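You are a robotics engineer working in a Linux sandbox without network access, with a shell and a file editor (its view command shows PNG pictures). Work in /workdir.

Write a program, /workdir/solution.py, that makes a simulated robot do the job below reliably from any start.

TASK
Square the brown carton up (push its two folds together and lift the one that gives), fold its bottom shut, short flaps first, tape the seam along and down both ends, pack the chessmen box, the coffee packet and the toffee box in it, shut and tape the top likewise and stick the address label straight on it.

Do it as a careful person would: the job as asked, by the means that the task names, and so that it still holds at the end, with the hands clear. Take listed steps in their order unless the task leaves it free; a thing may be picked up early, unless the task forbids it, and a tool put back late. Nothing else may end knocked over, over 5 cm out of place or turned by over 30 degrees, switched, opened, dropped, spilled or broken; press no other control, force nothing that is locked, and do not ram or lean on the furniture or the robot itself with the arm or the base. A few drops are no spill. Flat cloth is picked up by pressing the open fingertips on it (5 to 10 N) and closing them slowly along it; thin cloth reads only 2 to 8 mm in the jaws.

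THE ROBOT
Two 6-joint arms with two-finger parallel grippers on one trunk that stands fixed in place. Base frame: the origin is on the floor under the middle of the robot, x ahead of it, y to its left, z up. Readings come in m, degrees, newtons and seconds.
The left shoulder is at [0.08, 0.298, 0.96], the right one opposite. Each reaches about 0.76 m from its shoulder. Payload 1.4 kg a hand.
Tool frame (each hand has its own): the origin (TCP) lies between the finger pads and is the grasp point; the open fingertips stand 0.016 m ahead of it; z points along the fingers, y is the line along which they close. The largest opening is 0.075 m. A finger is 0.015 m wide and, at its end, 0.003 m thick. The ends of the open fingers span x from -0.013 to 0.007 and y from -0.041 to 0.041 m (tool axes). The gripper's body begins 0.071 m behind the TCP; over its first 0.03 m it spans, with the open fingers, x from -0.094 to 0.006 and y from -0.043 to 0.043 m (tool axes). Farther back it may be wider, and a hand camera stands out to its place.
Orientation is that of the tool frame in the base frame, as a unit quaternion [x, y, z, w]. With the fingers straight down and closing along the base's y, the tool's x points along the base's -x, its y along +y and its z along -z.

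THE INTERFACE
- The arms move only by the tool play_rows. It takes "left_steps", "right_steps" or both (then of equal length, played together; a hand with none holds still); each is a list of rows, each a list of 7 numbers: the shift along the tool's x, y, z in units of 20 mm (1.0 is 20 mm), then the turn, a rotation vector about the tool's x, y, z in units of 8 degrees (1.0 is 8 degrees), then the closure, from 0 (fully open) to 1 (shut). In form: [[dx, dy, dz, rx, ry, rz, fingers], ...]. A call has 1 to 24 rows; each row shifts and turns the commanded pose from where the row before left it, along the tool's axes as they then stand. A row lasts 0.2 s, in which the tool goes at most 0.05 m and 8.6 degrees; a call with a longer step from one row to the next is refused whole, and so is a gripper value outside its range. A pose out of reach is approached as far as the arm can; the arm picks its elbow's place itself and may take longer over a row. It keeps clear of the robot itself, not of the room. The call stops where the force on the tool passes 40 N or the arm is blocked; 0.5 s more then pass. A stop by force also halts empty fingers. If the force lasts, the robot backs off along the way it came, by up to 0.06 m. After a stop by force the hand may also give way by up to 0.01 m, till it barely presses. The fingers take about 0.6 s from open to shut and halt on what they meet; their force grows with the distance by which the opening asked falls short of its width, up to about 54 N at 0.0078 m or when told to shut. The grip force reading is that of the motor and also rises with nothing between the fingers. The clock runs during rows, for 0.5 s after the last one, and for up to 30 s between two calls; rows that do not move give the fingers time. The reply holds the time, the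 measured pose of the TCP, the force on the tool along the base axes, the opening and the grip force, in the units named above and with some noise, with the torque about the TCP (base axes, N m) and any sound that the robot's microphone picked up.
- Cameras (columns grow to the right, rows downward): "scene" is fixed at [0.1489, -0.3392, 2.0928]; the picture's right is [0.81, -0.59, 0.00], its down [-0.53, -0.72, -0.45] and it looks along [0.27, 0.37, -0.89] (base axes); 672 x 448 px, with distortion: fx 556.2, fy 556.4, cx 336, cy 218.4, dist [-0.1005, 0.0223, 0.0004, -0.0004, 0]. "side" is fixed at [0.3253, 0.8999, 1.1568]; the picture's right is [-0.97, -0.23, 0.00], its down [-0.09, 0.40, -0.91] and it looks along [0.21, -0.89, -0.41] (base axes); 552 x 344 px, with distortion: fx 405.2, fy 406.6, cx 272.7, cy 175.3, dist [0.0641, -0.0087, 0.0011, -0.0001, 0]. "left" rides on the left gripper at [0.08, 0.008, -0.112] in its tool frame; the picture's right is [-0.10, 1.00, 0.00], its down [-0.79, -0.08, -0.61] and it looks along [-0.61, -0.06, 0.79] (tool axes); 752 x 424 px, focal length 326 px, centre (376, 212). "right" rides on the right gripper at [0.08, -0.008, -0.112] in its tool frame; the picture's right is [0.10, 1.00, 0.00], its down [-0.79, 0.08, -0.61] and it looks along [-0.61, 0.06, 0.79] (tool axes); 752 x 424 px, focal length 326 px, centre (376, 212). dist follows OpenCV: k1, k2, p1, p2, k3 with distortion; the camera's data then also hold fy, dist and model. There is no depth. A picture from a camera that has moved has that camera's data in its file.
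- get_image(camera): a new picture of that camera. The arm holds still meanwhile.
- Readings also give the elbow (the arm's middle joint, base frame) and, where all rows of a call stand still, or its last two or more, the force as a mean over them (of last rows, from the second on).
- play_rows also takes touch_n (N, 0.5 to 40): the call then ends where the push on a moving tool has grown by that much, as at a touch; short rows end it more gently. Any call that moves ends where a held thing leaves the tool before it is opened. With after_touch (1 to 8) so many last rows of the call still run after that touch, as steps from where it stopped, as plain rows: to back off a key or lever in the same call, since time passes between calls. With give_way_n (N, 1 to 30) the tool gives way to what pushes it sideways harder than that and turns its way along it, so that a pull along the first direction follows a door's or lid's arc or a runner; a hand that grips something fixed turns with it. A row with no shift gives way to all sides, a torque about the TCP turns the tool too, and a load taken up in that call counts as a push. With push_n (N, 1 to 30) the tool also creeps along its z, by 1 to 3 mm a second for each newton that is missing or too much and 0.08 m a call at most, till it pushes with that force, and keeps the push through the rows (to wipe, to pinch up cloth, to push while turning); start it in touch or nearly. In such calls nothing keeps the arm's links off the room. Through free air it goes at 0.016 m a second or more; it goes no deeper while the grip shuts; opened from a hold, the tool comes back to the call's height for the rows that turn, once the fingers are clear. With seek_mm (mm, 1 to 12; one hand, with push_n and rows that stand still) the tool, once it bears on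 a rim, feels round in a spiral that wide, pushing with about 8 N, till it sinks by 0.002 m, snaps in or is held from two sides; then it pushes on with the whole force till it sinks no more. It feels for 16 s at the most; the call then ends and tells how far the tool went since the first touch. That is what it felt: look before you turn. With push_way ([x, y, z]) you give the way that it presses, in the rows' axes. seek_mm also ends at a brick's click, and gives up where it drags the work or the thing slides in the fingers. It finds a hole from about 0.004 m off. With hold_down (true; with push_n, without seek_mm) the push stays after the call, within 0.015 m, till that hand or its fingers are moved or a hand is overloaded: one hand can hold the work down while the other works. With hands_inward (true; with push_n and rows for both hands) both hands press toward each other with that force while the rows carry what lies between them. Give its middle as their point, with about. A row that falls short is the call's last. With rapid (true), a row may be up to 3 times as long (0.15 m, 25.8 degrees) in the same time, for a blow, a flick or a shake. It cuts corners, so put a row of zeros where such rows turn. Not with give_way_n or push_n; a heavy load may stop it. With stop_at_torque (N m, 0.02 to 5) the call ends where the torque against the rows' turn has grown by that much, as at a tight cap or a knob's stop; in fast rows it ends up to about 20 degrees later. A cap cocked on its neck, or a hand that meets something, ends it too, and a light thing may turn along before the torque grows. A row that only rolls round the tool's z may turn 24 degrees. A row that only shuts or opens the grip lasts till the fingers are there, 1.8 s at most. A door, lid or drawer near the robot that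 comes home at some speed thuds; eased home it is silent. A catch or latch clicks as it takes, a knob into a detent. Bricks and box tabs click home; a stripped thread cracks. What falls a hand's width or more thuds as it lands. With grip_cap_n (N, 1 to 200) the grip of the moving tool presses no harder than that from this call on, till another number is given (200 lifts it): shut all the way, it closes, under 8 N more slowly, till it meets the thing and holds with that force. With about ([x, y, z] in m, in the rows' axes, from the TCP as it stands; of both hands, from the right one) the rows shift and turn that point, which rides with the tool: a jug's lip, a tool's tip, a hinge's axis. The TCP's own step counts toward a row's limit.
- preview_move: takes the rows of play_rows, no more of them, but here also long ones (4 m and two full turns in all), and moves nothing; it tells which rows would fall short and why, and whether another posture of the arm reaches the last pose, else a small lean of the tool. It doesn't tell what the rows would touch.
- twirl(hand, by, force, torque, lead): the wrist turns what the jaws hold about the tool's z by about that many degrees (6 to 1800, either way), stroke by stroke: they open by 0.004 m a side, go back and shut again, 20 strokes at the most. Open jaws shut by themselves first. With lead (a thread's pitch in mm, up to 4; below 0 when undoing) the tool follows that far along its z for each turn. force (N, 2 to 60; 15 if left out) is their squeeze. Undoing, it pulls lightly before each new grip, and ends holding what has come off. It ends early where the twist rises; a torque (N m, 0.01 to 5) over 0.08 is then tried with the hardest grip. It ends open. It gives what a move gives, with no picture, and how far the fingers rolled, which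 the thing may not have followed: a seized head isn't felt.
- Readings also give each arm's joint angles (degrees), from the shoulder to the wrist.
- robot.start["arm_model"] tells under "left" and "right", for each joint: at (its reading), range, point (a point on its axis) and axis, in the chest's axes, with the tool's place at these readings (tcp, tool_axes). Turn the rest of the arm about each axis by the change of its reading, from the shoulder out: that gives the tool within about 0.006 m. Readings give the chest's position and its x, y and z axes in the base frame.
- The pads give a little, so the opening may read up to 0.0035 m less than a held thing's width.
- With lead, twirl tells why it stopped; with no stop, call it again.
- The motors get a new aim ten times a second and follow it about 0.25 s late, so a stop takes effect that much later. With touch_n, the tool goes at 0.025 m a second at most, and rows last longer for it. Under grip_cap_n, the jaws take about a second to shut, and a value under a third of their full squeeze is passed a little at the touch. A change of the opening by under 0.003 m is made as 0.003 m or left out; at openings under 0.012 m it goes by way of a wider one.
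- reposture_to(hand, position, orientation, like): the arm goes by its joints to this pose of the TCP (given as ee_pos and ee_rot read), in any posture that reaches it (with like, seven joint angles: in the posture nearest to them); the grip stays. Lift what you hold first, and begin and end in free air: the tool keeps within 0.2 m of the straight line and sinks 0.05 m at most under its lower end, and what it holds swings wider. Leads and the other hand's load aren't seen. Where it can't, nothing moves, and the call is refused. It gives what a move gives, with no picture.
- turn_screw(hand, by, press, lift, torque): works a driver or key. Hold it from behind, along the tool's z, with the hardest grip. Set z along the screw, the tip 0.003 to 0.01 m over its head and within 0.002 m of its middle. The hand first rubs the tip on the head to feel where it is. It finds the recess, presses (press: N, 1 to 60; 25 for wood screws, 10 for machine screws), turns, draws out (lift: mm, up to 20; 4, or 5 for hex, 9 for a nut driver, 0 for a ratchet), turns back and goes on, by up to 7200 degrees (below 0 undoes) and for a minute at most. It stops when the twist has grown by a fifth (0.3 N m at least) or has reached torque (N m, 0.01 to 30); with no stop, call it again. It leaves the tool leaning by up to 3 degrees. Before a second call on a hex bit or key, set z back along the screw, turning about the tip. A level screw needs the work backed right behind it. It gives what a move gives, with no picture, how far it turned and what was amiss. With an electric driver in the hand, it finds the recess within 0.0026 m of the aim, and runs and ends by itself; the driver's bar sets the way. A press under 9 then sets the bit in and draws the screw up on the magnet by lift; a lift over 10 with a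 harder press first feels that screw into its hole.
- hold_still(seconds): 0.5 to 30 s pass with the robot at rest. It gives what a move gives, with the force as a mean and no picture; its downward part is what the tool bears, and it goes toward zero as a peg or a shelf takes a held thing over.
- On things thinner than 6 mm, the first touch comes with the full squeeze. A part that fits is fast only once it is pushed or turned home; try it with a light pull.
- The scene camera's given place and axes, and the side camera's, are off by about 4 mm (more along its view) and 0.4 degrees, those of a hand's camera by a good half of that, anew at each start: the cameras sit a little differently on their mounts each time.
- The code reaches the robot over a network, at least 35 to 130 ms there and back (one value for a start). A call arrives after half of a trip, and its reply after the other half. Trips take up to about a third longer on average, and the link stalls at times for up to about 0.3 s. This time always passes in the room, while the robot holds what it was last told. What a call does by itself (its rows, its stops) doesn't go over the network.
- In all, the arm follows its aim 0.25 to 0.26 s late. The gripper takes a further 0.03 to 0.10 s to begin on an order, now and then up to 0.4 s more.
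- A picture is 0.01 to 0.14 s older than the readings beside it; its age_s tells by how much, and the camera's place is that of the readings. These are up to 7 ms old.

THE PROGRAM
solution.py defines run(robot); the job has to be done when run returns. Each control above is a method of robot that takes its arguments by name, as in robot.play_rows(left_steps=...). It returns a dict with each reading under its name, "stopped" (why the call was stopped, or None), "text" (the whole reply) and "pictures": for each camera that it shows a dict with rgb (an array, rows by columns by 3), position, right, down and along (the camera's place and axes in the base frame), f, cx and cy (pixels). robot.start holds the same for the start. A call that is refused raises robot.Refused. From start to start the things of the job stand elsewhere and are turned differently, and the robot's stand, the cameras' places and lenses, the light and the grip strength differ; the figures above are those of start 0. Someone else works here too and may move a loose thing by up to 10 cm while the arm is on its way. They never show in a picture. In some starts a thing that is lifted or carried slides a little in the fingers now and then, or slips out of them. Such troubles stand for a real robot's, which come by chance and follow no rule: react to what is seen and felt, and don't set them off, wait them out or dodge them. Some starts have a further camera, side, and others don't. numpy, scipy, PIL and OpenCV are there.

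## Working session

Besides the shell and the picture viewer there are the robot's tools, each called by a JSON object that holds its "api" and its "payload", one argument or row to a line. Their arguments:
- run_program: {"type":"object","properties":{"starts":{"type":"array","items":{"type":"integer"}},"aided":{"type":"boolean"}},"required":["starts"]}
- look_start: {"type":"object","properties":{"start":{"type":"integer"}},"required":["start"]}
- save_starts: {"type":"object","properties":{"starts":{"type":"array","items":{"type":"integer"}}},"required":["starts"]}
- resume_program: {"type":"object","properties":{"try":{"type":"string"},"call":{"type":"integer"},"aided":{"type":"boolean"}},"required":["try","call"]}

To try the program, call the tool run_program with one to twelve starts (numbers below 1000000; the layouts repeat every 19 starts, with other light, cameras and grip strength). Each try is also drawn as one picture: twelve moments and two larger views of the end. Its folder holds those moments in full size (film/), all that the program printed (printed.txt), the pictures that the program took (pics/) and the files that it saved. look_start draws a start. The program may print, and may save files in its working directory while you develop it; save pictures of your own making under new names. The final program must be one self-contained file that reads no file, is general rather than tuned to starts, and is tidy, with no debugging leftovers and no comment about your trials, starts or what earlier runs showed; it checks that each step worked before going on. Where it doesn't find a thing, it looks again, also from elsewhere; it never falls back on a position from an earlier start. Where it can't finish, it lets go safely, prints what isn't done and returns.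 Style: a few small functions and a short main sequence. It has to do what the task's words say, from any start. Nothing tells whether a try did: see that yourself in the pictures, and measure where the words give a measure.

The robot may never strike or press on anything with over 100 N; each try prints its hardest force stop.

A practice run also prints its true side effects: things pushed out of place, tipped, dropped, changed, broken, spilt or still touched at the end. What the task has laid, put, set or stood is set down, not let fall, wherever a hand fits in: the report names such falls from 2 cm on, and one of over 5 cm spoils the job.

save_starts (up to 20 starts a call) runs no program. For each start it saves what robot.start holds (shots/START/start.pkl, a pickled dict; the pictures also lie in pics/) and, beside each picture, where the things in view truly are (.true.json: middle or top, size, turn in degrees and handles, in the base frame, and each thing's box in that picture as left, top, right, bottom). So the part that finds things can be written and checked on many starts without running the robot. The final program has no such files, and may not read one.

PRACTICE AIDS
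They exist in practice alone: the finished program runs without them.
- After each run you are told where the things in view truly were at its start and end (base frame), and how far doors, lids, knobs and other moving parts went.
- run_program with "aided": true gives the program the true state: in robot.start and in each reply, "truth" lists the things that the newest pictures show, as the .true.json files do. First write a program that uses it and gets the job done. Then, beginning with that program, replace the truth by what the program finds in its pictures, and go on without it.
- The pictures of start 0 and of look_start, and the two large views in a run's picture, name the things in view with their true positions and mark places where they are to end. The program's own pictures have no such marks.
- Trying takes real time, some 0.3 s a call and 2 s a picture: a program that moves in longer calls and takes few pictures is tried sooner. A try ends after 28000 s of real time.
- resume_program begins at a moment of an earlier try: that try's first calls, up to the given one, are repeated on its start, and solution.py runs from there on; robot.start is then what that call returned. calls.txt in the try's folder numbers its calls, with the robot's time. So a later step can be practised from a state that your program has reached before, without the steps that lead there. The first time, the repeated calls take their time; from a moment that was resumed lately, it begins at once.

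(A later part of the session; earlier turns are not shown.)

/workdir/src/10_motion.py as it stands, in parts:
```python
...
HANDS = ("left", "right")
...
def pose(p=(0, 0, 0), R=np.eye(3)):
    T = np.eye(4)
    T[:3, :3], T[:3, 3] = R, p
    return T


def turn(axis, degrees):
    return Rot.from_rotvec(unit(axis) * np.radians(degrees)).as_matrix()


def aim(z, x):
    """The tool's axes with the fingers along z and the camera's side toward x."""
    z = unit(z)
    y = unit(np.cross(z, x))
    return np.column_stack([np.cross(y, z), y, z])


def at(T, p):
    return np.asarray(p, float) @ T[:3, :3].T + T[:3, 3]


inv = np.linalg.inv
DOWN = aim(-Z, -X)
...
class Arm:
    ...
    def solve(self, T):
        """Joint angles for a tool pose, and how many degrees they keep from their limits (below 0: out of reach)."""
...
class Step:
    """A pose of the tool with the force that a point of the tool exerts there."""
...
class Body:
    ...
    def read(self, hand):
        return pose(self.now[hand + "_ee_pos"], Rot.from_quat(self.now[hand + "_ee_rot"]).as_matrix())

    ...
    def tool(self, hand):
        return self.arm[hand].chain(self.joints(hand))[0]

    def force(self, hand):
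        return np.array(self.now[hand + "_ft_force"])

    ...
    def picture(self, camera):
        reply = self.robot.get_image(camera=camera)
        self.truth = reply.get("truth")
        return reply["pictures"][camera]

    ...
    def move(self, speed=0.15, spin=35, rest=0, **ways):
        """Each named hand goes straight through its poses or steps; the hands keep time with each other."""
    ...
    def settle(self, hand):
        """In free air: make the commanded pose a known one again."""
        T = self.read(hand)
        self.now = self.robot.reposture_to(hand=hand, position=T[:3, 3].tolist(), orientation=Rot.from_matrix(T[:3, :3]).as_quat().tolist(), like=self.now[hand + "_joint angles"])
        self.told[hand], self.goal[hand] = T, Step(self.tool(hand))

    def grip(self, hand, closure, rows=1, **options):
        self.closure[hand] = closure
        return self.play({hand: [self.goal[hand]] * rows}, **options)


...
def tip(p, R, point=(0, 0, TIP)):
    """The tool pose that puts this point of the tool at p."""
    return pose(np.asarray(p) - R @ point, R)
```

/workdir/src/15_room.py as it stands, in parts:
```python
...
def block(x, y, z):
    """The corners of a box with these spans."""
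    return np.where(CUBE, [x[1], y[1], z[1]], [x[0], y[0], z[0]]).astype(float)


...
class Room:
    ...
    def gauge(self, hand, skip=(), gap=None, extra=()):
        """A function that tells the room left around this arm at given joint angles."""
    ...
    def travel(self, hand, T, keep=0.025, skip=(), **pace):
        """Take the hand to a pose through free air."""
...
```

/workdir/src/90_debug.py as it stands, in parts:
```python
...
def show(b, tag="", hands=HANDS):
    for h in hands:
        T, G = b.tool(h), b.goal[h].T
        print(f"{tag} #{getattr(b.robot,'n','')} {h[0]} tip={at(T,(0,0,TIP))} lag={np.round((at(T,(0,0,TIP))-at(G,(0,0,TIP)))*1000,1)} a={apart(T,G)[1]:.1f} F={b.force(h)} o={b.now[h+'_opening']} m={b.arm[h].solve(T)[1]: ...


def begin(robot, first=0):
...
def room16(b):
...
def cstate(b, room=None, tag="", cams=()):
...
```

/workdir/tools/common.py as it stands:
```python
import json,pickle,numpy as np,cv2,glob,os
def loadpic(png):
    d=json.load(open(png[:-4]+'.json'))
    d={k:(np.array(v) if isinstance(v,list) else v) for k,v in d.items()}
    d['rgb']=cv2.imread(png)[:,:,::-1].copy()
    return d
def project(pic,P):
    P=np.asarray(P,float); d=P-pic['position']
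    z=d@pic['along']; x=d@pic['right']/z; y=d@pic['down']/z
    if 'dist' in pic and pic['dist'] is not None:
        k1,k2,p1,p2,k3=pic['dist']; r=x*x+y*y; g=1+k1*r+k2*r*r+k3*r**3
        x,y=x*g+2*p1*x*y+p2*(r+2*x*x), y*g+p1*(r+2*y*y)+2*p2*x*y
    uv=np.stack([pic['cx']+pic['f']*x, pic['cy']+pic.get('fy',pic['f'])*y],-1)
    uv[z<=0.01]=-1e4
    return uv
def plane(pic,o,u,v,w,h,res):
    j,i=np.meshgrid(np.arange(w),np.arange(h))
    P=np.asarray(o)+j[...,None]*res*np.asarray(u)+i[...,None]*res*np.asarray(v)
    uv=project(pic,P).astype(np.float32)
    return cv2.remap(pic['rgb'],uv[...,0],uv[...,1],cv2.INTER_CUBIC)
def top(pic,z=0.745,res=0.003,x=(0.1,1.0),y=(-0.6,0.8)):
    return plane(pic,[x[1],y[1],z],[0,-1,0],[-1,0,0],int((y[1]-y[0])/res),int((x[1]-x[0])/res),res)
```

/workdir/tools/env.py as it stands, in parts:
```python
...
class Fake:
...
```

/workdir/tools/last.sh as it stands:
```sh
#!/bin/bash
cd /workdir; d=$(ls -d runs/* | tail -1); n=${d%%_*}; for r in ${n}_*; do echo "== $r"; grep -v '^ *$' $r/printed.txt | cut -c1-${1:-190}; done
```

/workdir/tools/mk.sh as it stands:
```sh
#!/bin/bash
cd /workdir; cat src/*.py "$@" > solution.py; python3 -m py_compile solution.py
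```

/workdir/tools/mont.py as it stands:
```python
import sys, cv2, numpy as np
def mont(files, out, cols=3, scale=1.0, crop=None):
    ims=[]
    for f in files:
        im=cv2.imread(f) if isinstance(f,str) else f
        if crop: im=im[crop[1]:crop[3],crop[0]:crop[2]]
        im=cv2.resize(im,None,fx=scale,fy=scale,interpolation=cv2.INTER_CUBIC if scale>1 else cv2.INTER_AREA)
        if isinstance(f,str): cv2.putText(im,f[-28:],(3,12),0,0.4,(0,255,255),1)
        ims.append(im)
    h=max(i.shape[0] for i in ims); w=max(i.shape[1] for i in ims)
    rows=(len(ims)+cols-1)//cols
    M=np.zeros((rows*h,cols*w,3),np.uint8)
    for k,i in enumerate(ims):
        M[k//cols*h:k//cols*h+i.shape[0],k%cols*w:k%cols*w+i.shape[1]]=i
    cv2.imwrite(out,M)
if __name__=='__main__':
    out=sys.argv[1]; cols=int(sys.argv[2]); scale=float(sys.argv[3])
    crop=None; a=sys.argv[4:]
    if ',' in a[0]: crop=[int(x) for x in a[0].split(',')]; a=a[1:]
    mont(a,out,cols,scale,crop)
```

View /workdir/v/a.png

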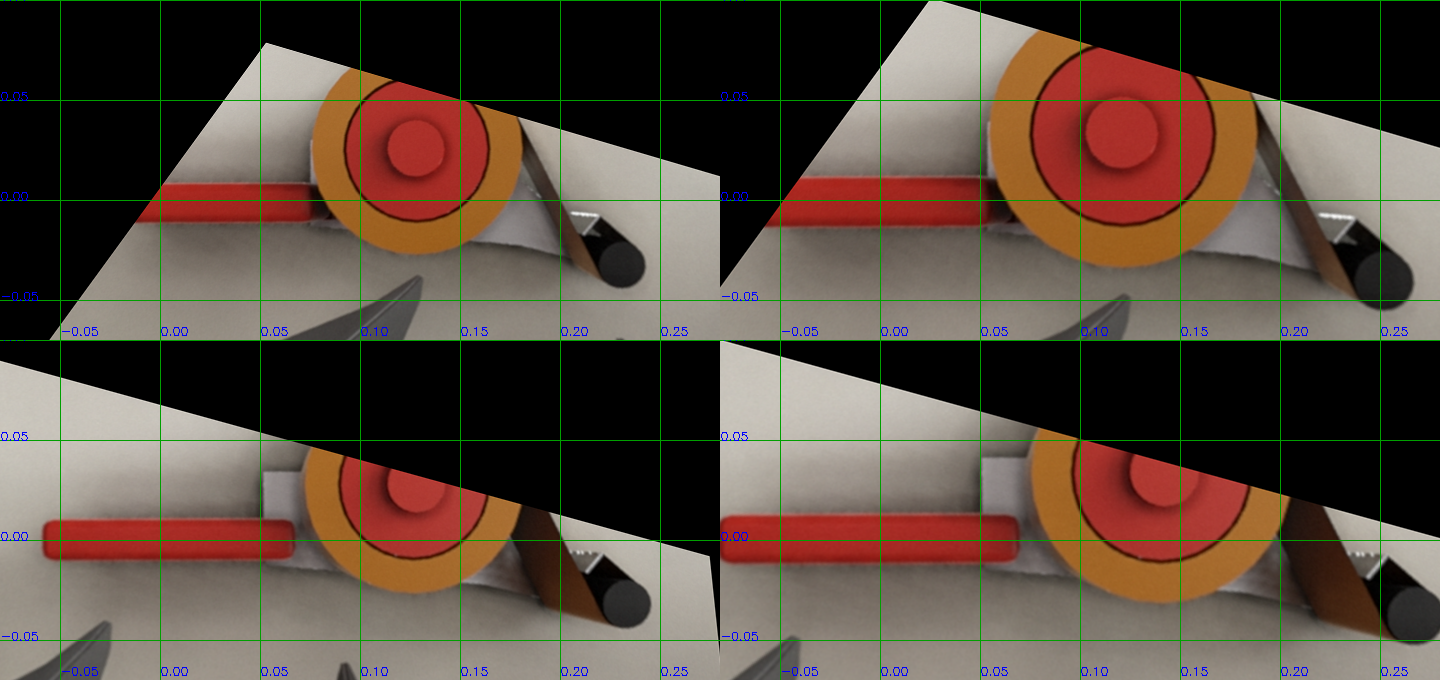

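```bash
cd /workdir; cat > src/25_gun.py <<'EOF'


ROLLER, ROLL, RADIUS = np.array([0.231, -0.033, 0]), np.array([0.128, 0.026, 0]), 0.012
GUN = np.array([block((-0.06, 0.066), (-0.01, 0.01), (-0.017, 0.017)), ROLLER + block((-0.03, 0.012), (-0.012, 0.026), (-0.029, 0.026))]
               + [ROLL + block((-0.051, 0.051), (-0.021, 0.021), (-0.029, 0.026)) @ turn(Z, a) for a in (0, 45, 90, 135)])


def gun_at(roller, way, slope):
    """The gun's pose with its roller here, drawn along this way with its handle raised by so many degrees."""
    nose = -turn(np.cross(way, Z), slope) @ way
    return tip(roller, aim(np.cross(Z, way), nose), ROLLER)


def gun_grip(lean):
    """The tool's pose in the gun's frame."""
    return tip((np.interp(lean, (0, 45), (0.015, 0.055)), 0, -0.021), turn(Y, -lean) @ DOWN)
EOF
python3 - <<'EOF'
exec(open('/workdir/tools/env.py').read())
b=begin(Fake(16)); room=room16(b); room.things={'table':room.things['table']}
print(gun_at((0,0,0),X,90).round(2))
h='left'; g=room.gauge(h,skip=HANDS,gap=0.02); b.arm[h].offset*=0
def margin(c,psi,beta,top):
    u=turn(Z,psi)@X; ms=[]
    for s,z,i in ((-0.135,-0.05,82),(-0.125,0.012,75),(0,0.012,60),(0.125,0.012,45),(0.125,-0.05,45),(0.135,-0.06,65)):
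        q,m=b.arm[h].solve(gun_at(np.r_[c,top+z]+s*u,u,i)@gun_grip(beta)); ms.append(min(m,g(q)*500))
    return min(ms)
for c in ((0.33,0.1),(0.42,0.0),(0.42,0.1),(0.42,0.2),(0.5,0.1)):
  print(c,'  '.join(f'{p:4d}' for p in range(-90,181,15)))
  for beta in (0,15,30,45,60): print(f'   {beta:7d}','  '.join(f'{min(margin(c,p,beta,t) for t in (0.85,0.92)):4.0f}' for p in range(-90,181,15)))
EOF
```

```text
[[-0.   -1.    0.   -0.03]
 [ 0.    0.    1.    0.  ]
 [-1.    0.    0.    0.23]
 [ 0.    0.    0.    1.  ]]
(0.33, 0.1)  -90   -75   -60   -45   -30   -15     0    15    30    45    60    75    90   105   120   135   150   165   180
         0 -205  -216  -211  -191  -157  -111   -83  -101   -54   -54   -54   -54  -121  -141   -82   -94   -93  -105  -120
        15 -248  -261  -258  -238  -201  -150   -77   -60   -61   -60   -51   -45  -101  -142   -71   -80   -79  -110  -129
        30 -276  -294  -294  -276  -241  -191  -126   -50   -57   -60   -57   -56   -42   -71   -77   -91   -75  -100  -121
        45 -290  -314  -319  -307  -277  -230  -170  -100   -61   -48   -55   -56   -61   -48   -77   -83   -69   -81  -101
        60 -305  -337  -352  -347  -324  -284  -229  -163   -89   -48   -56   -47   -61   -50   -64  -101   -90  -122   -80
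(0.42, 0.0)  -90   -75   -60   -45   -30   -15     0    15    30    45    60    75    90   105   120   135   150   165   180
         0 -425  -435  -423  -391  -341   -65   -54   -54   -54   -54   -54   -54   -54   -54   -54  -225  -271  -304  -322
        15 -473  -487  -477  -443  -386  -298  -148   -61   -57   -50   -44   -38   -31   -28   -86  -197  -266  -307  -329
        30 -505  -524  -518  -488  -433  -355  -252  -129   -61   -59   -52   -41   -29   -18   -92  -174  -241  -288  -315
        45 -518  -545  -548  -524  -477  -406  -316  -211   -98   -60   -61   -47   -31   -37  -102  -164  -219  -260  -284
        60 -531  -571  -585  -573  -535  -474  -392  -295  -188   -80   -53   -61   -41   -70  -120  -166  -205  -234  -251
(0.42, 0.1)  -90   -75   -60   -45   -30   -15     0    15    30    45    60    75    90   105   120   135   150   165   180
         0 -310  -332  -335  -320  -287  -238   -54   -54   -54   -54   -54   -54   -54   -54   -82  -110  -158  -196  -222
        15 -353  -379  -385  -371  -336  -281  -198   -65   -60   -58   -50   -43   -37   -69   -87   -65  -146  -196  -227
        30 -379  -411  -422  -411  -378  -325  -252  -160   -57   -62   -58   -53   -41   -27   -23   -57  -125  -178  -213
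        45 -388  -427  -445  -441  -414  -367  -300  -218  -126   -56   -58   -60   -48   -29    -6   -59  -112  -157  -188
        60 -395  -445  -474  -480  -463  -424  -364  -289  -201  -108   -53   -51   -57   -47   -28   -71  -110  -142  -164
(0.42, 0.2)  -90   -75   -60   -45   -30   -15     0    15    30    45    60    75    90   105   120   135   150   165   180
         0 -219  -253  -271  -273  -257  -225  -179   -54   -54   -54   -54   -54   -54   -54  -123  -133  -106  -111  -145
        15 -256  -295  -317  -321  -306  -272  -221  -148   -53   -60   -60   -51   -45   -38  -107   -71   -83  -105  -148
        30 -277  -322  -349  -357  -345  -313  -264  -197  -114   -60   -60   -61   -56   -43   -27   -70   -37   -87  -133
        45 -281  -332  -366  -380  -375  -349  -304  -242  -168   -84   -53   -60   -56   -55   -37   -28   -27   -74  -113
        60 -283  -342  -385  -410  -413  -396  -358  -303  -233  -154   -70   -52   -52   -61   -59   -33   -37   -72  -100
(0.5, 0.1)  -90   -75   -60   -45   -30   -15     0    15    30    45    60    75    90   105   120   135   150   165   180
         0 -419  -451  -461  -450  -417  -366   -84   -54   -54   -54   -54   -54   -54   -54   -54   -54  -245  -293  -328
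        15 -462  -500  -514  -504  -470  -412  -320  -164   -60   -57   -50   -44   -37   -31   -18   -97  -214  -286  -330
        30 -487  -531  -551  -546  -515  -459  -379  -273  -145   -61   -60   -52   -41   -29   -23  -106  -190  -261  -310
        45 -491  -544  -573  -576  -552  -504  -431  -339  -230  -113   -60   -62   -47   -30   -50  -117  -181  -238  -281
        60 -492  -556  -598  -613  -602  -563  -500  -416  -316  -206   -93   -53   -59   -39   -85  -136  -184  -224  -254
```

```bash
cd /workdir; python3 - <<'EOF'
p='/workdir/src/25_gun.py'; s=open(p).read()
s=s.replace("tip((np.interp(lean, (0, 45), (0.015, 0.055)), 0, -0.021), turn(Y, -lean) @ DOWN)","tip((0.055, 0, -0.019), turn(Y, -lean) @ aim(-Z, X))")
open(p,'w').write(s)
exec(open('/workdir/tools/env.py').read())
b=begin(Fake(16)); room=room16(b); room.things={'table':room.things['table']}
h='left'; g=room.gauge(h,skip=HANDS,gap=0.02); b.arm[h].offset*=0
def margin(c,psi,beta,top):
    u=turn(Z,psi)@X; ms=[]
    for s,z,i in ((-0.135,-0.05,82),(-0.125,0.012,75),(0,0.012,60),(0.125,0.012,42),(0.125,-0.05,42),(0.135,-0.06,65)):
        q,m=b.arm[h].solve(gun_at(np.r_[c,top+z]+s*u,u,i)@gun_grip(beta)); ms.append(min(m,g(q)*500))
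    return min(ms)
for c in ((0.33,0.1),(0.33,0.2),(0.42,0.0),(0.42,0.1),(0.42,0.2),(0.5,0.1)):
  print(c,'  '.join(f'{p:4d}' for p in range(0,151,15)))
  for beta in (0,12,25): print(f'   {beta:7d}','  '.join(f'{min(margin(c,p,beta,t) for t in (0.85,0.92)):4.0f}' for p in range(0,151,15)))
EOF
```

```text
(0.33, 0.1)    0    15    30    45    60    75    90   105   120   135   150
         0  -29   -29   -19   -19   -19   -11  -106  -126   -99   -99   -98
        12 -141    -8    11    17    23    11   -49   -87  -112  -100   -86
        25 -204  -117   -18    17    21    25    13   -17   -56   -87   -73
(0.33, 0.2)    0    15    30    45    60    75    90   105   120   135   150
         0 -123   -29   -49   -29   -19    -6   -65   -82  -132  -130  -104
        12 -169  -109   -19     7    11    18     9     0   -52  -100  -100
        25 -212  -158   -90   -26    15    17    19     7   -94   -84  -103
(0.42, 0.0)    0    15    30    45    60    75    90   105   120   135   150
         0  -63     9    22    24    15     5    -4   -52  -170  -227  -274
        12 -195   -63    23    33    37    27     9   -47   -90  -210  -271
        25 -336  -194   -63    27    36    39    19   -26  -102  -184  -247
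(0.42, 0.1)    0    15    30    45    60    75    90   105   120   135   150
         0  -46     9    10    16    17     7    -3   -74  -131  -113  -161
        12 -272  -108     9    21    31    28    14   -51   -57   -76  -157
        25 -340  -237  -112     2    25    33    26     7    -1   -68  -135
(0.42, 0.2)    0    15    30    45    60    75    90   105   120   135   150
         0 -252    -1    -4   -10     9    13     3   -32  -131  -153   -99
        12 -301  -220   -74    12    19    28    21     8   -59   -67   -56
        25 -348  -281  -188   -77    17    23    30    21     4   -31   -48
(0.5, 0.1)    0    15    30    45    60    75    90   105   120   135   150
         0 -149   -81    -7    22    25    16     6    -2   -11    -7  -247
        12 -404  -212   -79    14    34    39    28    12   -11  -100  -226
        25 -476  -358  -210   -77    27    37    42    21   -38  -116  -200
```

```bash
cd /workdir
python3 - <<'EOF'
p='/workdir/src/25_gun.py'; s=open(p).read()
s=s[:s.index('def gun_grip')]+'''def gun_grip(lean, facing=1):
    """The tool's pose in the gun's frame, with its camera toward the nose or (facing -1) away from it."""
    return tip((0.055 if facing > 0 else 0.005 + 0.001 * lean, 0, -0.019), turn(Y, -lean) @ aim(-Z, facing * X))
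'''
open(p,'w').write(s)
EOF
cat > exp/gun.py <<'EOF'
def up(T,d): return pose(d*Z)@T
def gtrue(b):
    for c in ('side','scene'):
        b.picture(c)
        for t in b.truth or []:
            if 'gun' in t['name']: print('   gun',{k:v for k,v in t.items() if k not in('box','name','size')}); return
def park16(b,room):
    G=pose((0.415,0.406,0.769),turn(Z,10)); K=pose((0.33,0.62,0.769),turn(Z,-35))
    A=gun_grip(35,-1); B=gun_grip(20)
    print([round(b.arm['left'].solve(T)[1]) for T in (G@A,K@A,K@B,up(K@B,0.06))])
    b.closure['left']=0.3; room.travel('left',up(G@A,0.07)); b.move(left=G@A,speed=0.08); b.grip('left',1,5,grip_cap_n=200); show(b,'grip',['left'])
    b.load['left']=(3,at(inv(A),(0.1,0.01,0)))
    b.move(left=[up(G@A,0.04),up(K@A,0.04)],rest=3); show(b,'carry',['left']); gtrue(b)
    b.move(left=K@A,speed=0.05); b.load['left']=(0,Z); b.grip('left',0.3,3); b.move(left=up(K@A,0.08))
    room.things['gun']=at(K,GUN); gtrue(b)
    return K
def take16(b,room,K):
    B=gun_grip(20)
    b.closure['left']=0.3; room.travel('left',up(K@B,0.07)); b.move(left=K@B,speed=0.08); b.grip('left',1,5,grip_cap_n=200); show(b,'grip',['left'])
    b.load['left']=(3,at(inv(B),(0.1,0.01,0)))
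    b.move(left=up(K@B,0.06),rest=3); show(b,'lift',['left'])
    del room.things['gun']; room.held['left']=np.c_[at(inv(B),[ROLL,ROLLER,(0.19,0,0),(-0.045,0,0)]),[0.058,0.03,0.035,0.022]]
    return B
EOF
cat > exp/e9.py <<'EOF'
def test(b,room):
    cstate(b,room); b.closure['right']=1
    K=park16(b,room); B=take16(b,room,K)
    u=turn(Z,70)@X; p=np.array([0.40,0.05,0.7525+0.012])
    R=turn(X,40)@turn(Y,-20)@DOWN
    room.travel('right',tip((0.47,-0.03,0.78),R)); b.move(right=[tip((0.47,-0.03,0.752),R),Step(tip((0.47,-0.03,0.752),R),-12*Z)],speed=0.04)
    H=lambda p,i,F=(0,0,0): Step(gun_at(p,u,i)@B,F,at(inv(B),ROLLER))
    def rep(tag): G=b.tool('left')@inv(B); print(tag,b.robot.n,((at(G,ROLLER)-p)@np.c_[u,np.cross(Z,u),Z]*1000).round(1),round(np.degrees(np.arctan2(-G[2,0],-G[:3,0]@u)),1),b.force('left'),b.now['left_torque'],{k:v for k,v in b.now.items() if 'sound' in k or 'hear' in k})
    room.travel('left',H(p+0.03*Z,60).T,rest=3); rep('over'); gtrue(b); b.picture('left'); b.picture('right')
    b.move(left=[H(p,60),H(p,60,-6*Z)],speed=0.03); rep('press')
    for s in (0.02,0.04,0.06,0.08,0.1,0.13,0.16):
        b.move(left=H(p+s*u,60,-6*Z),speed=0.04); rep(s)
    gtrue(b); b.picture('left'); b.picture('right'); print(b.now['text'][:1500])
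EOF
tools/mk.sh exp/gun.py exp/e9.py
```

```text
(no output)
```

{"api": "run_program", "payload": {
  "starts": [16],
  "aided": true
}}

```text
start 16: the program ran to its end; ended at 49 s after 31 calls; force stops 0; side effects: parcel back is still touched; parcel gun is still touched; picture: runs/030_start16/film.png
truly, at the start (base frame, m): brown carton middle [0.425, 0.19, 0.742], turned -90.0 degrees; chessmen box middle [0.528, -0.234, 0.761], turned 90.0 degrees; brown carton inside top [0.38, 0.19, 0.818], turned -90.0 degrees; coffee packet middle [0.655, -0.317, 0.76], turned -19.0 degrees; toffee box middle [0.601, 0.009, 0.757], turned 64.0 degrees; address label middle [0.355, -0.255, 0.815], turned -90.0 degrees; brown carton front bottom flap middle [0.336, 0.19, 0.742], turned to 0.0 degrees (shut 90.0, open 0.0); brown carton back bottom flap middle [0.336, 0.04, 0.751], turned to 0.0 degrees (shut 90.0, open 0.0); brown carton left bottom flap middle [0.34, 0.225, 0.748], turned to 0.0 degrees (shut 90.0, open 0.0); brown carton right bottom flap middle [0.34, 0.005, 0.744], turned to -0.0 degrees (shut 90.0, open 0.0); brown carton back wall middle [0.425, 0.04, 0.751], turned to 178.0 degrees (shut 90.0, open 0.0); brown carton left wall middle [0.425, 0.225, 0.748], turned to 2.0 degrees (shut 90.0, open 0.0); brown carton right wall middle [0.425, 0.005, 0.744], turned to 2.0 degrees (shut 90.0, open 0.0); brown carton front top flap middle [0.514, 0.19, 0.742], turned to 0.0 degrees (shut 90.0, open 0.0); brown carton back top flap middle [0.514, 0.04, 0.751], turned to 0.0 degrees (shut 90.0, open 0.0); brown carton left top flap middle [0.51, 0.225, 0.748], turned to 0.0 degrees (shut 90.0, open 0.0)
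truly, at the end (base frame, m): brown carton middle [0.426, 0.19, 0.746], turned -90.0 degrees; chessmen box middle [0.528, -0.234, 0.761], turned 90.0 degrees; brown carton inside top [0.381, 0.187, 0.822], turned -90.0 degrees; coffee packet middle [0.655, -0.317, 0.76], turned -19.0 degrees; toffee box middle [0.601, 0.009, 0.757], turned 64.0 degrees; address label middle [0.355, -0.255, 0.815], turned -90.0 degrees; brown carton right wall middle [0.424, 0.004, 0.742], turned to 2.0 degrees (shut 90.0, open 0.0); red tape gun middle [0.463, 0.22, 0.914], turned -110.0 degrees; brown carton right top flap middle [0.509, 0.004, 0.742], turned to 0.0 degrees (shut 90.0, open 0.0); brown carton back wall middle [0.425, 0.039, 0.749], turned to 178.0 degrees (shut 90.0, open 0.0); brown carton back top flap middle [0.513, 0.039, 0.749], turned to 0.0 degrees (shut 90.0, open 0.0); brown carton back bottom flap middle [0.336, 0.04, 0.749], turned to 0.0 degrees (shut 90.0, open 0.0); brown carton left top flap middle [0.511, 0.224, 0.753], turned to 0.0 degrees (shut 90.0, open 0.0); brown carton left wall middle [0.426, 0.224, 0.753], turned to 2.0 degrees (shut 90.0, open 0.0); brown carton front top flap middle [0.515, 0.189, 0.746], turned to -0.0 degrees (shut 90.0, open 0.0); label feeder middle [0.381, -0.255, 0.777], turned -90.0 degrees
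truly, parts that move: brown carton front bottom flap turns from 90 (shut) to 0 (open) degrees: 0 at the start, 0 to 0 on the way, -0 at the end; brown carton back bottom flap turns from 90 (shut) to 0 (open) degrees: 0 at the start, 0 to 0 on the way, 0 at the end; brown carton left bottom flap turns from 90 (shut) to 0 (open) degrees: 0 at the start, 0 to 0 on the way, 0 at the end; brown carton right bottom flap turns from 90 (shut) to 0 (open) degrees: -0 at the start, -0 to -0 on the way, 0 at the end; brown carton back wall turns from 90 (shut) to 0 (open) degrees: 178 at the start, 178 to 178 on the way, 178 at the end; brown carton left wall turns from 90 (shut) to 0 (open) degrees: 2 at the start, 2 to 2 on the way, 2 at the end; brown carton right wall turns from 90 (shut) to 0 (open) degrees: 2 at the start, 2 to 2 on the way, 2 at the end; brown carton front top flap turns from 90 (shut) to 0 (open) degrees: 0 at the start, 0 to 0 on the way, -0 at the end
```

```bash
cd /workdir; tools/last.sh 260 | head -32; python3 tools/mont.py v/a.png 3 0.7 $(ls runs/030_start16/pics/*.png | grep -v 000_ | tail -6)
```

```text
== runs/030_start16
 #0 c=[0.425 0.115 0.746] yaw=-90 z=[-1.  0. -0.] a=2 top=[0. 0. 0. 0.] bot=[ 0. -0.  0.  0.]
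[48, 31, 28, 28]
grip #3 l tip=[0.4545 0.4139 0.7501] lag=[0.1 0.9 0.1] a=0.2 F=[-3.6 -1.3  3.1] o=0.022 m=48
carry #4 l tip=[0.3586 0.5989 0.7893] lag=[-4.2  1.8 -0.7] a=1.2 F=[-2.7 -3.1 -3.2] o=0.022 m=32
   gun {'centre': [0.414, 0.582, 0.806], 'yaw': -35.0, 'tilt': 1, 'foot_top_z': [0.774, 0.837], 'handles': [[0.328, 0.621, 0.807]]}
   gun {'centre': [0.417, 0.582, 0.769], 'yaw': -35.0, 'tilt': 0, 'foot_top_z': [0.74, 0.798], 'handles': [[0.33, 0.621, 0.769]]}
grip #12 l tip=[0.3747 0.5891 0.7515] lag=[-0.3  0.7  1.5] a=0.2 F=[0.7 0.9 2.4] o=0.022 m=28
lift #13 l tip=[0.3739 0.5896 0.8091] lag=[-1.1  1.1 -0.9] a=0.7 F=[-0.3  0.2 -5.4] o=0.022 m=28
over 17 [ 2.8  3.9 27.8] 60.6 [-1.1 -0.3 -2.4] [0.18, 0.0, 0.0] {}
   gun {'centre': [0.409, 0.075, 0.94], 'yaw': -110.0, 'tilt': 90, 'foot_top_z': [0.775, 1.105], 'handles': [[0.429, 0.131, 1.014]]}
press 21 [ 2.   1.9 -2.5] 60.1 [-2.1  1.2  2.3] [-0.3, 0.01, -0.05] {}
0.02 22 [14.8  4.8 -2.4] 59.0 [ 1.  -2.5 -0.1] [-0.38, 0.08, 0.11] {}
0.04 23 [31.6  7.5 -2.2] 58.4 [-0.3 -1.1 -0.4] [-0.37, 0.13, 0.06] {}
0.06 24 [52.1  8.  -1.9] 58.4 [-3.2 -0.5  2.3] [-0.31, 0.1, 0.1] {}
0.08 25 [72.   7.4 -1.8] 58.4 [-1.6 -0.8  4. ] [-0.44, 0.15, 0.11] {}
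0.1 26 [90.   7.7 -1.8] 58.0 [-2.8 -1.3  3.6] [-0.38, 0.13, 0.01] {}
0.13 27 [124.2   6.2  -1.6] 58.7 [-3.2 -1.2  1.3] [-0.32, 0.01, 0.03] {}
0.16 28 [154.    6.   -1.7] 58.8 [-2.5 -1.9  2.1] [-0.25, 0.05, 0.05] {}
   gun {'centre': [0.463, 0.22, 0.914], 'yaw': -110.0, 'tilt': 90, 'foot_top_z': [0.75, 1.078], 'handles': [[0.484, 0.279, 0.985]]}
time: 48.9
left_ee_pos: [0.4805, 0.2523, 0.9347]
left_ee_rot: [-0.035, 0.813, -0.302, 0.497]
left_ft_force: [-2.5, -1.9, 2.1]
left_torque: [-0.25, 0.05, 0.05]
left_opening: 0.022
left_gripper_force: 50.9
left_joint angles: [-8.2, 7.2, 0.0, 138.8, -32.9, 55.3, 20.0]
left_elbow: [0.113, 0.3079, 1.222]
right_ee_pos: [0.4625, -0.0346, 0.7604]
right_ee_rot: [0.072, 0.932, 0.311, 0.171]
right_ft_force: [-0.1, 0.2, 12.1]
```

View /workdir/v/a.png

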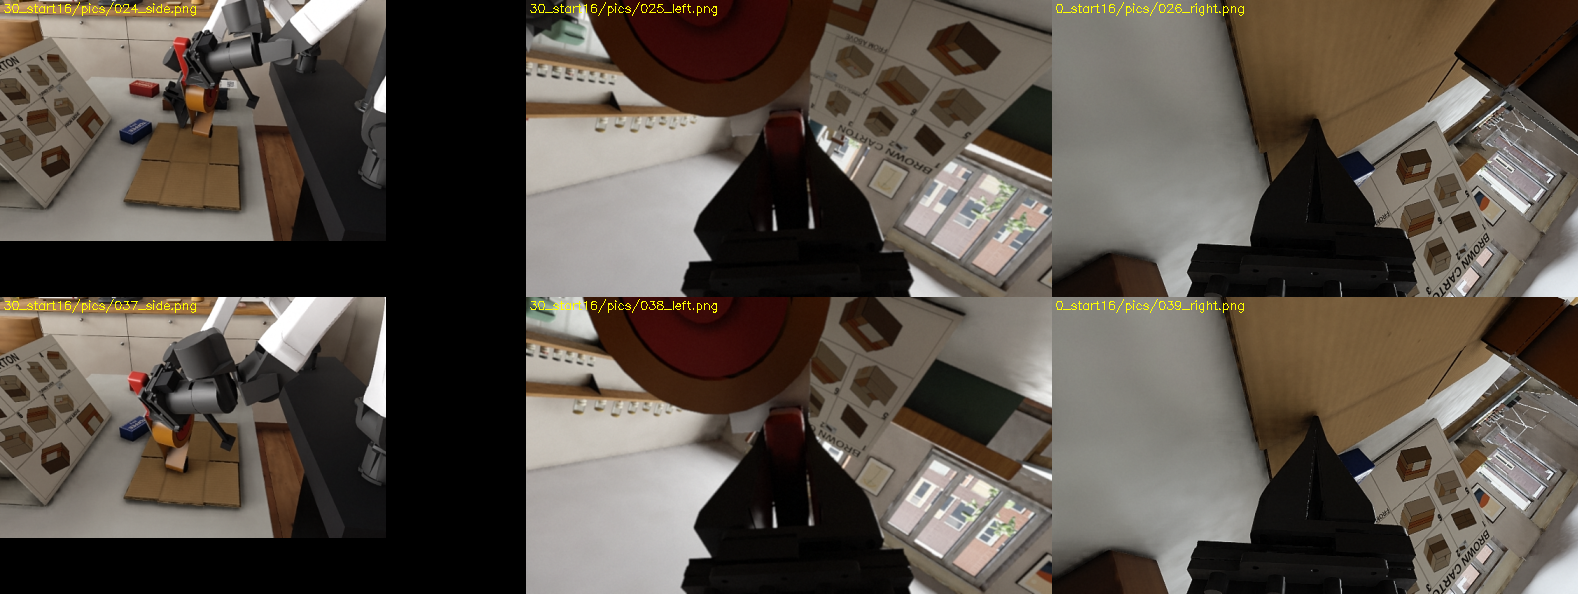

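```bash
cd /workdir; cat >> exp/gun.py <<'EOF'
def have16(b,room):
    B=gun_grip(20); b.load['left']=(3,at(inv(B),(0.1,0.01,0)))
    del room.things['gun']; room.held['left']=np.c_[at(inv(B),[ROLL,ROLLER,(0.19,0,0),(-0.045,0,0)]),[0.058,0.03,0.035,0.022]]
    return B
EOF
cat > exp/e9.py <<'EOF'
FIRST=17
def test(b,room):
    b.settle('left'); B=have16(b,room)
    u=turn(Z,70)@X; p=np.array([0.40,0.05,0.7525+0.012])
    H=lambda p,i,F=(0,0,0): Step(gun_at(p,u,i)@B,F,at(inv(B),ROLLER))
    def rep(tag): G=b.tool('left')@inv(B); print(tag,b.robot.n,((at(G,ROLLER)-p)@np.c_[u,np.cross(Z,u),Z]*1000).round(1),round(np.degrees(np.arctan2(-G[2,0],-G[:3,0]@u)),1),round(np.degrees(G[2,2]),1),b.force('left'),b.now['left_torque'],{k:v for k,v in b.now.items() if k[:4] not in('left','righ','text','pict','trut','time','stop','ches')})
    s=0
    for F,i in ((12,60),(20,60),(12,80),(12,40)):
        b.move(left=[H(p+s*u,i),H(p+s*u,i,-F*Z)],speed=0.03,rest=5); rep(f'press {F}')
        for _ in range(2):
            s+=0.02; b.move(left=H(p+s*u,i,-F*Z),speed=0.03); rep(round(s,2))
        b.picture('right'); gtrue(b)
EOF
tools/mk.sh exp/gun.py exp/e9.py
```

```text
(no output)
```

{"api": "resume_program", "payload": {
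  "try": "030_start16",
  "call": 17,
  "aided": true
}}

```text
start 16: the program ran to its end; ended at 70 s after 22 calls; force stops 0; side effects: parcel back is still touched; parcel gun is still touched; picture: runs/031_start16/film.png
truly, at the start (base frame, m): brown carton middle [0.425, 0.19, 0.742], turned -90.0 degrees; chessmen box middle [0.528, -0.234, 0.761], turned 90.0 degrees; brown carton inside top [0.38, 0.19, 0.818], turned -90.0 degrees; coffee packet middle [0.655, -0.317, 0.76], turned -19.0 degrees; toffee box middle [0.601, 0.009, 0.757], turned 64.0 degrees; address label middle [0.355, -0.255, 0.815], turned -90.0 degrees; brown carton front bottom flap middle [0.336, 0.19, 0.742], turned to 0.0 degrees (shut 90.0, open 0.0); brown carton back bottom flap middle [0.336, 0.04, 0.751], turned to 0.0 degrees (shut 90.0, open 0.0); brown carton left bottom flap middle [0.34, 0.225, 0.748], turned to 0.0 degrees (shut 90.0, open 0.0); brown carton right bottom flap middle [0.34, 0.005, 0.744], turned to -0.0 degrees (shut 90.0, open 0.0); brown carton back wall middle [0.425, 0.04, 0.751], turned to 178.0 degrees (shut 90.0, open 0.0); brown carton left wall middle [0.425, 0.225, 0.748], turned to 2.0 degrees (shut 90.0, open 0.0); brown carton right wall middle [0.425, 0.005, 0.744], turned to 2.0 degrees (shut 90.0, open 0.0); brown carton front top flap middle [0.514, 0.19, 0.742], turned to 0.0 degrees (shut 90.0, open 0.0); brown carton back top flap middle [0.514, 0.04, 0.751], turned to 0.0 degrees (shut 90.0, open 0.0); brown carton left top flap middle [0.51, 0.225, 0.748], turned to 0.0 degrees (shut 90.0, open 0.0)
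truly, at the end (base frame, m): brown carton middle [0.426, 0.19, 0.746], turned -90.0 degrees; chessmen box middle [0.528, -0.234, 0.761], turned 90.0 degrees; brown carton inside top [0.381, 0.187, 0.822], turned -90.0 degrees; coffee packet middle [0.655, -0.317, 0.76], turned -19.0 degrees; toffee box middle [0.601, 0.009, 0.757], turned 64.0 degrees; address label middle [0.355, -0.255, 0.815], turned -90.0 degrees; brown carton right wall middle [0.424, 0.004, 0.742], turned to 2.0 degrees (shut 90.0, open 0.0); red tape gun middle [0.481, 0.266, 0.895], turned -112.0 degrees; brown carton right top flap middle [0.509, 0.004, 0.742], turned to 0.0 degrees (shut 90.0, open 0.0); brown carton back wall middle [0.425, 0.039, 0.749], turned to 178.0 degrees (shut 90.0, open 0.0); brown carton back top flap middle [0.513, 0.039, 0.749], turned to 0.0 degrees (shut 90.0, open 0.0); brown carton back bottom flap middle [0.336, 0.04, 0.749], turned to 0.0 degrees (shut 90.0, open 0.0); brown carton left top flap middle [0.511, 0.224, 0.753], turned to 0.0 degrees (shut 90.0, open 0.0); brown carton left wall middle [0.426, 0.224, 0.753], turned to 2.0 degrees (shut 90.0, open 0.0); brown carton front top flap middle [0.515, 0.189, 0.746], turned to -0.0 degrees (shut 90.0, open 0.0); label feeder middle [0.381, -0.255, 0.777], turned -90.0 degrees
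truly, parts that move: brown carton front bottom flap turns from 90 (shut) to 0 (open) degrees: 0 at the start, 0 to 0 on the way, -0 at the end; brown carton back bottom flap turns from 90 (shut) to 0 (open) degrees: 0 at the start, 0 to 0 on the way, 0 at the end; brown carton left bottom flap turns from 90 (shut) to 0 (open) degrees: 0 at the start, 0 to 0 on the way, 0 at the end; brown carton right bottom flap turns from 90 (shut) to 0 (open) degrees: -0 at the start, -0 to -0 on the way, 0 at the end; brown carton back wall turns from 90 (shut) to 0 (open) degrees: 178 at the start, 178 to 178 on the way, 178 at the end; brown carton left wall turns from 90 (shut) to 0 (open) degrees: 2 at the start, 2 to 2 on the way, 2 at the end; brown carton right wall turns from 90 (shut) to 0 (open) degrees: 2 at the start, 2 to 2 on the way, 2 at the end; brown carton front top flap turns from 90 (shut) to 0 (open) degrees: 0 at the start, 0 to 0 on the way, -0 at the end
```

```bash
cd /workdir; tools/last.sh 260 | head -32; cat > tools/pics.sh <<'EOF'
#!/bin/bash
# pics.sh N cols scale [grep] : montage of last N pictures of last run
cd /workdir; d=$(ls -d runs/* | tail -1); python3 tools/mont.py v/a.png $2 $3 $CROP $(ls -v $d/pics/*.png | grep -v /000_ | grep -E "${4:-.}" | tail -$1)
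EOF
chmod +x tools/pics.sh; tools/pics.sh 8 4 0.5
```

```text
== runs/031_start16
press 12 19 [ 3.3  4.8 -5.7] 60.4 1.0 [-0.9  0.4 11.9] [-0.36, 0.41, -0.01] {}
0.02 20 [11.7  9.6 -5.1] 58.6 1.7 [-0.9 -2.5  8.7] [-0.76, 0.23, 0.13] {}
0.04 21 [25.3 13.8 -4.7] 57.4 2.4 [ 2.1 -2.5  6.1] [-0.96, 0.21, 0.12] {}
   gun {'centre': [0.415, 0.103, 0.911], 'yaw': -113.0, 'tilt': 89, 'foot_top_z': [0.747, 1.074], 'handles': [[0.44, 0.164, 0.98]]}
press 20 24 [ 35.7  16.2 -12.1] 59.3 2.9 [ 1.1 -0.8 14.8] [-1.02, 0.34, 0.01] {}
0.06 25 [43.6 18.4 -9.2] 56.9 3.6 [-0.6 -2.7 14.7] [-1.41, 0.17, 0.1] {}
0.08 26 [54.8 24.1 -8.3] 55.0 4.6 [ 1.9 -3.9 11.7] [-1.64, 0.15, 0.23] {}
   gun {'centre': [0.425, 0.137, 0.909], 'yaw': -114.0, 'tilt': 88, 'foot_top_z': [0.747, 1.071], 'handles': [[0.452, 0.201, 0.974]]}
press 12 29 [80.   4.1 -4.3] 80.0 0.7 [-1.1  0.1 11.6] [0.18, 0.2, 0.0] {}
0.1 30 [85.5  5.4 -4.5] 77.9 1.0 [-2.3 -2.3  7.7] [-0.23, 0.08, 0.07] {}
0.12 31 [98.1  6.8 -4.1] 76.4 1.2 [ 0.2 -3.   7.6] [-0.32, 0.22, 0.06] {}
   gun {'centre': [0.427, 0.124, 0.916], 'yaw': -112.0, 'tilt': 90, 'foot_top_z': [0.752, 1.08], 'handles': [[0.442, 0.16, 1.003]]}
press 12 35 [123.1  -0.1  -4.7] 40.6 0.5 [1.3 0.1 7.2] [-1.04, 0.37, -0.01] {}
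0.14 36 [137.3   4.5  -5.1] 39.4 1.4 [-3.4 -2.2  7.3] [-1.12, 0.26, 0.18] {}
0.16 37 [157.3   4.4  -5. ] 39.4 1.3 [-2.7 -2.8  6.6] [-0.99, 0.25, 0.03] {}
   gun {'centre': [0.481, 0.266, 0.895], 'yaw': -112.0, 'tilt': 89, 'foot_top_z': [0.75, 1.039], 'handles': [[0.511, 0.345, 0.939]]}
```

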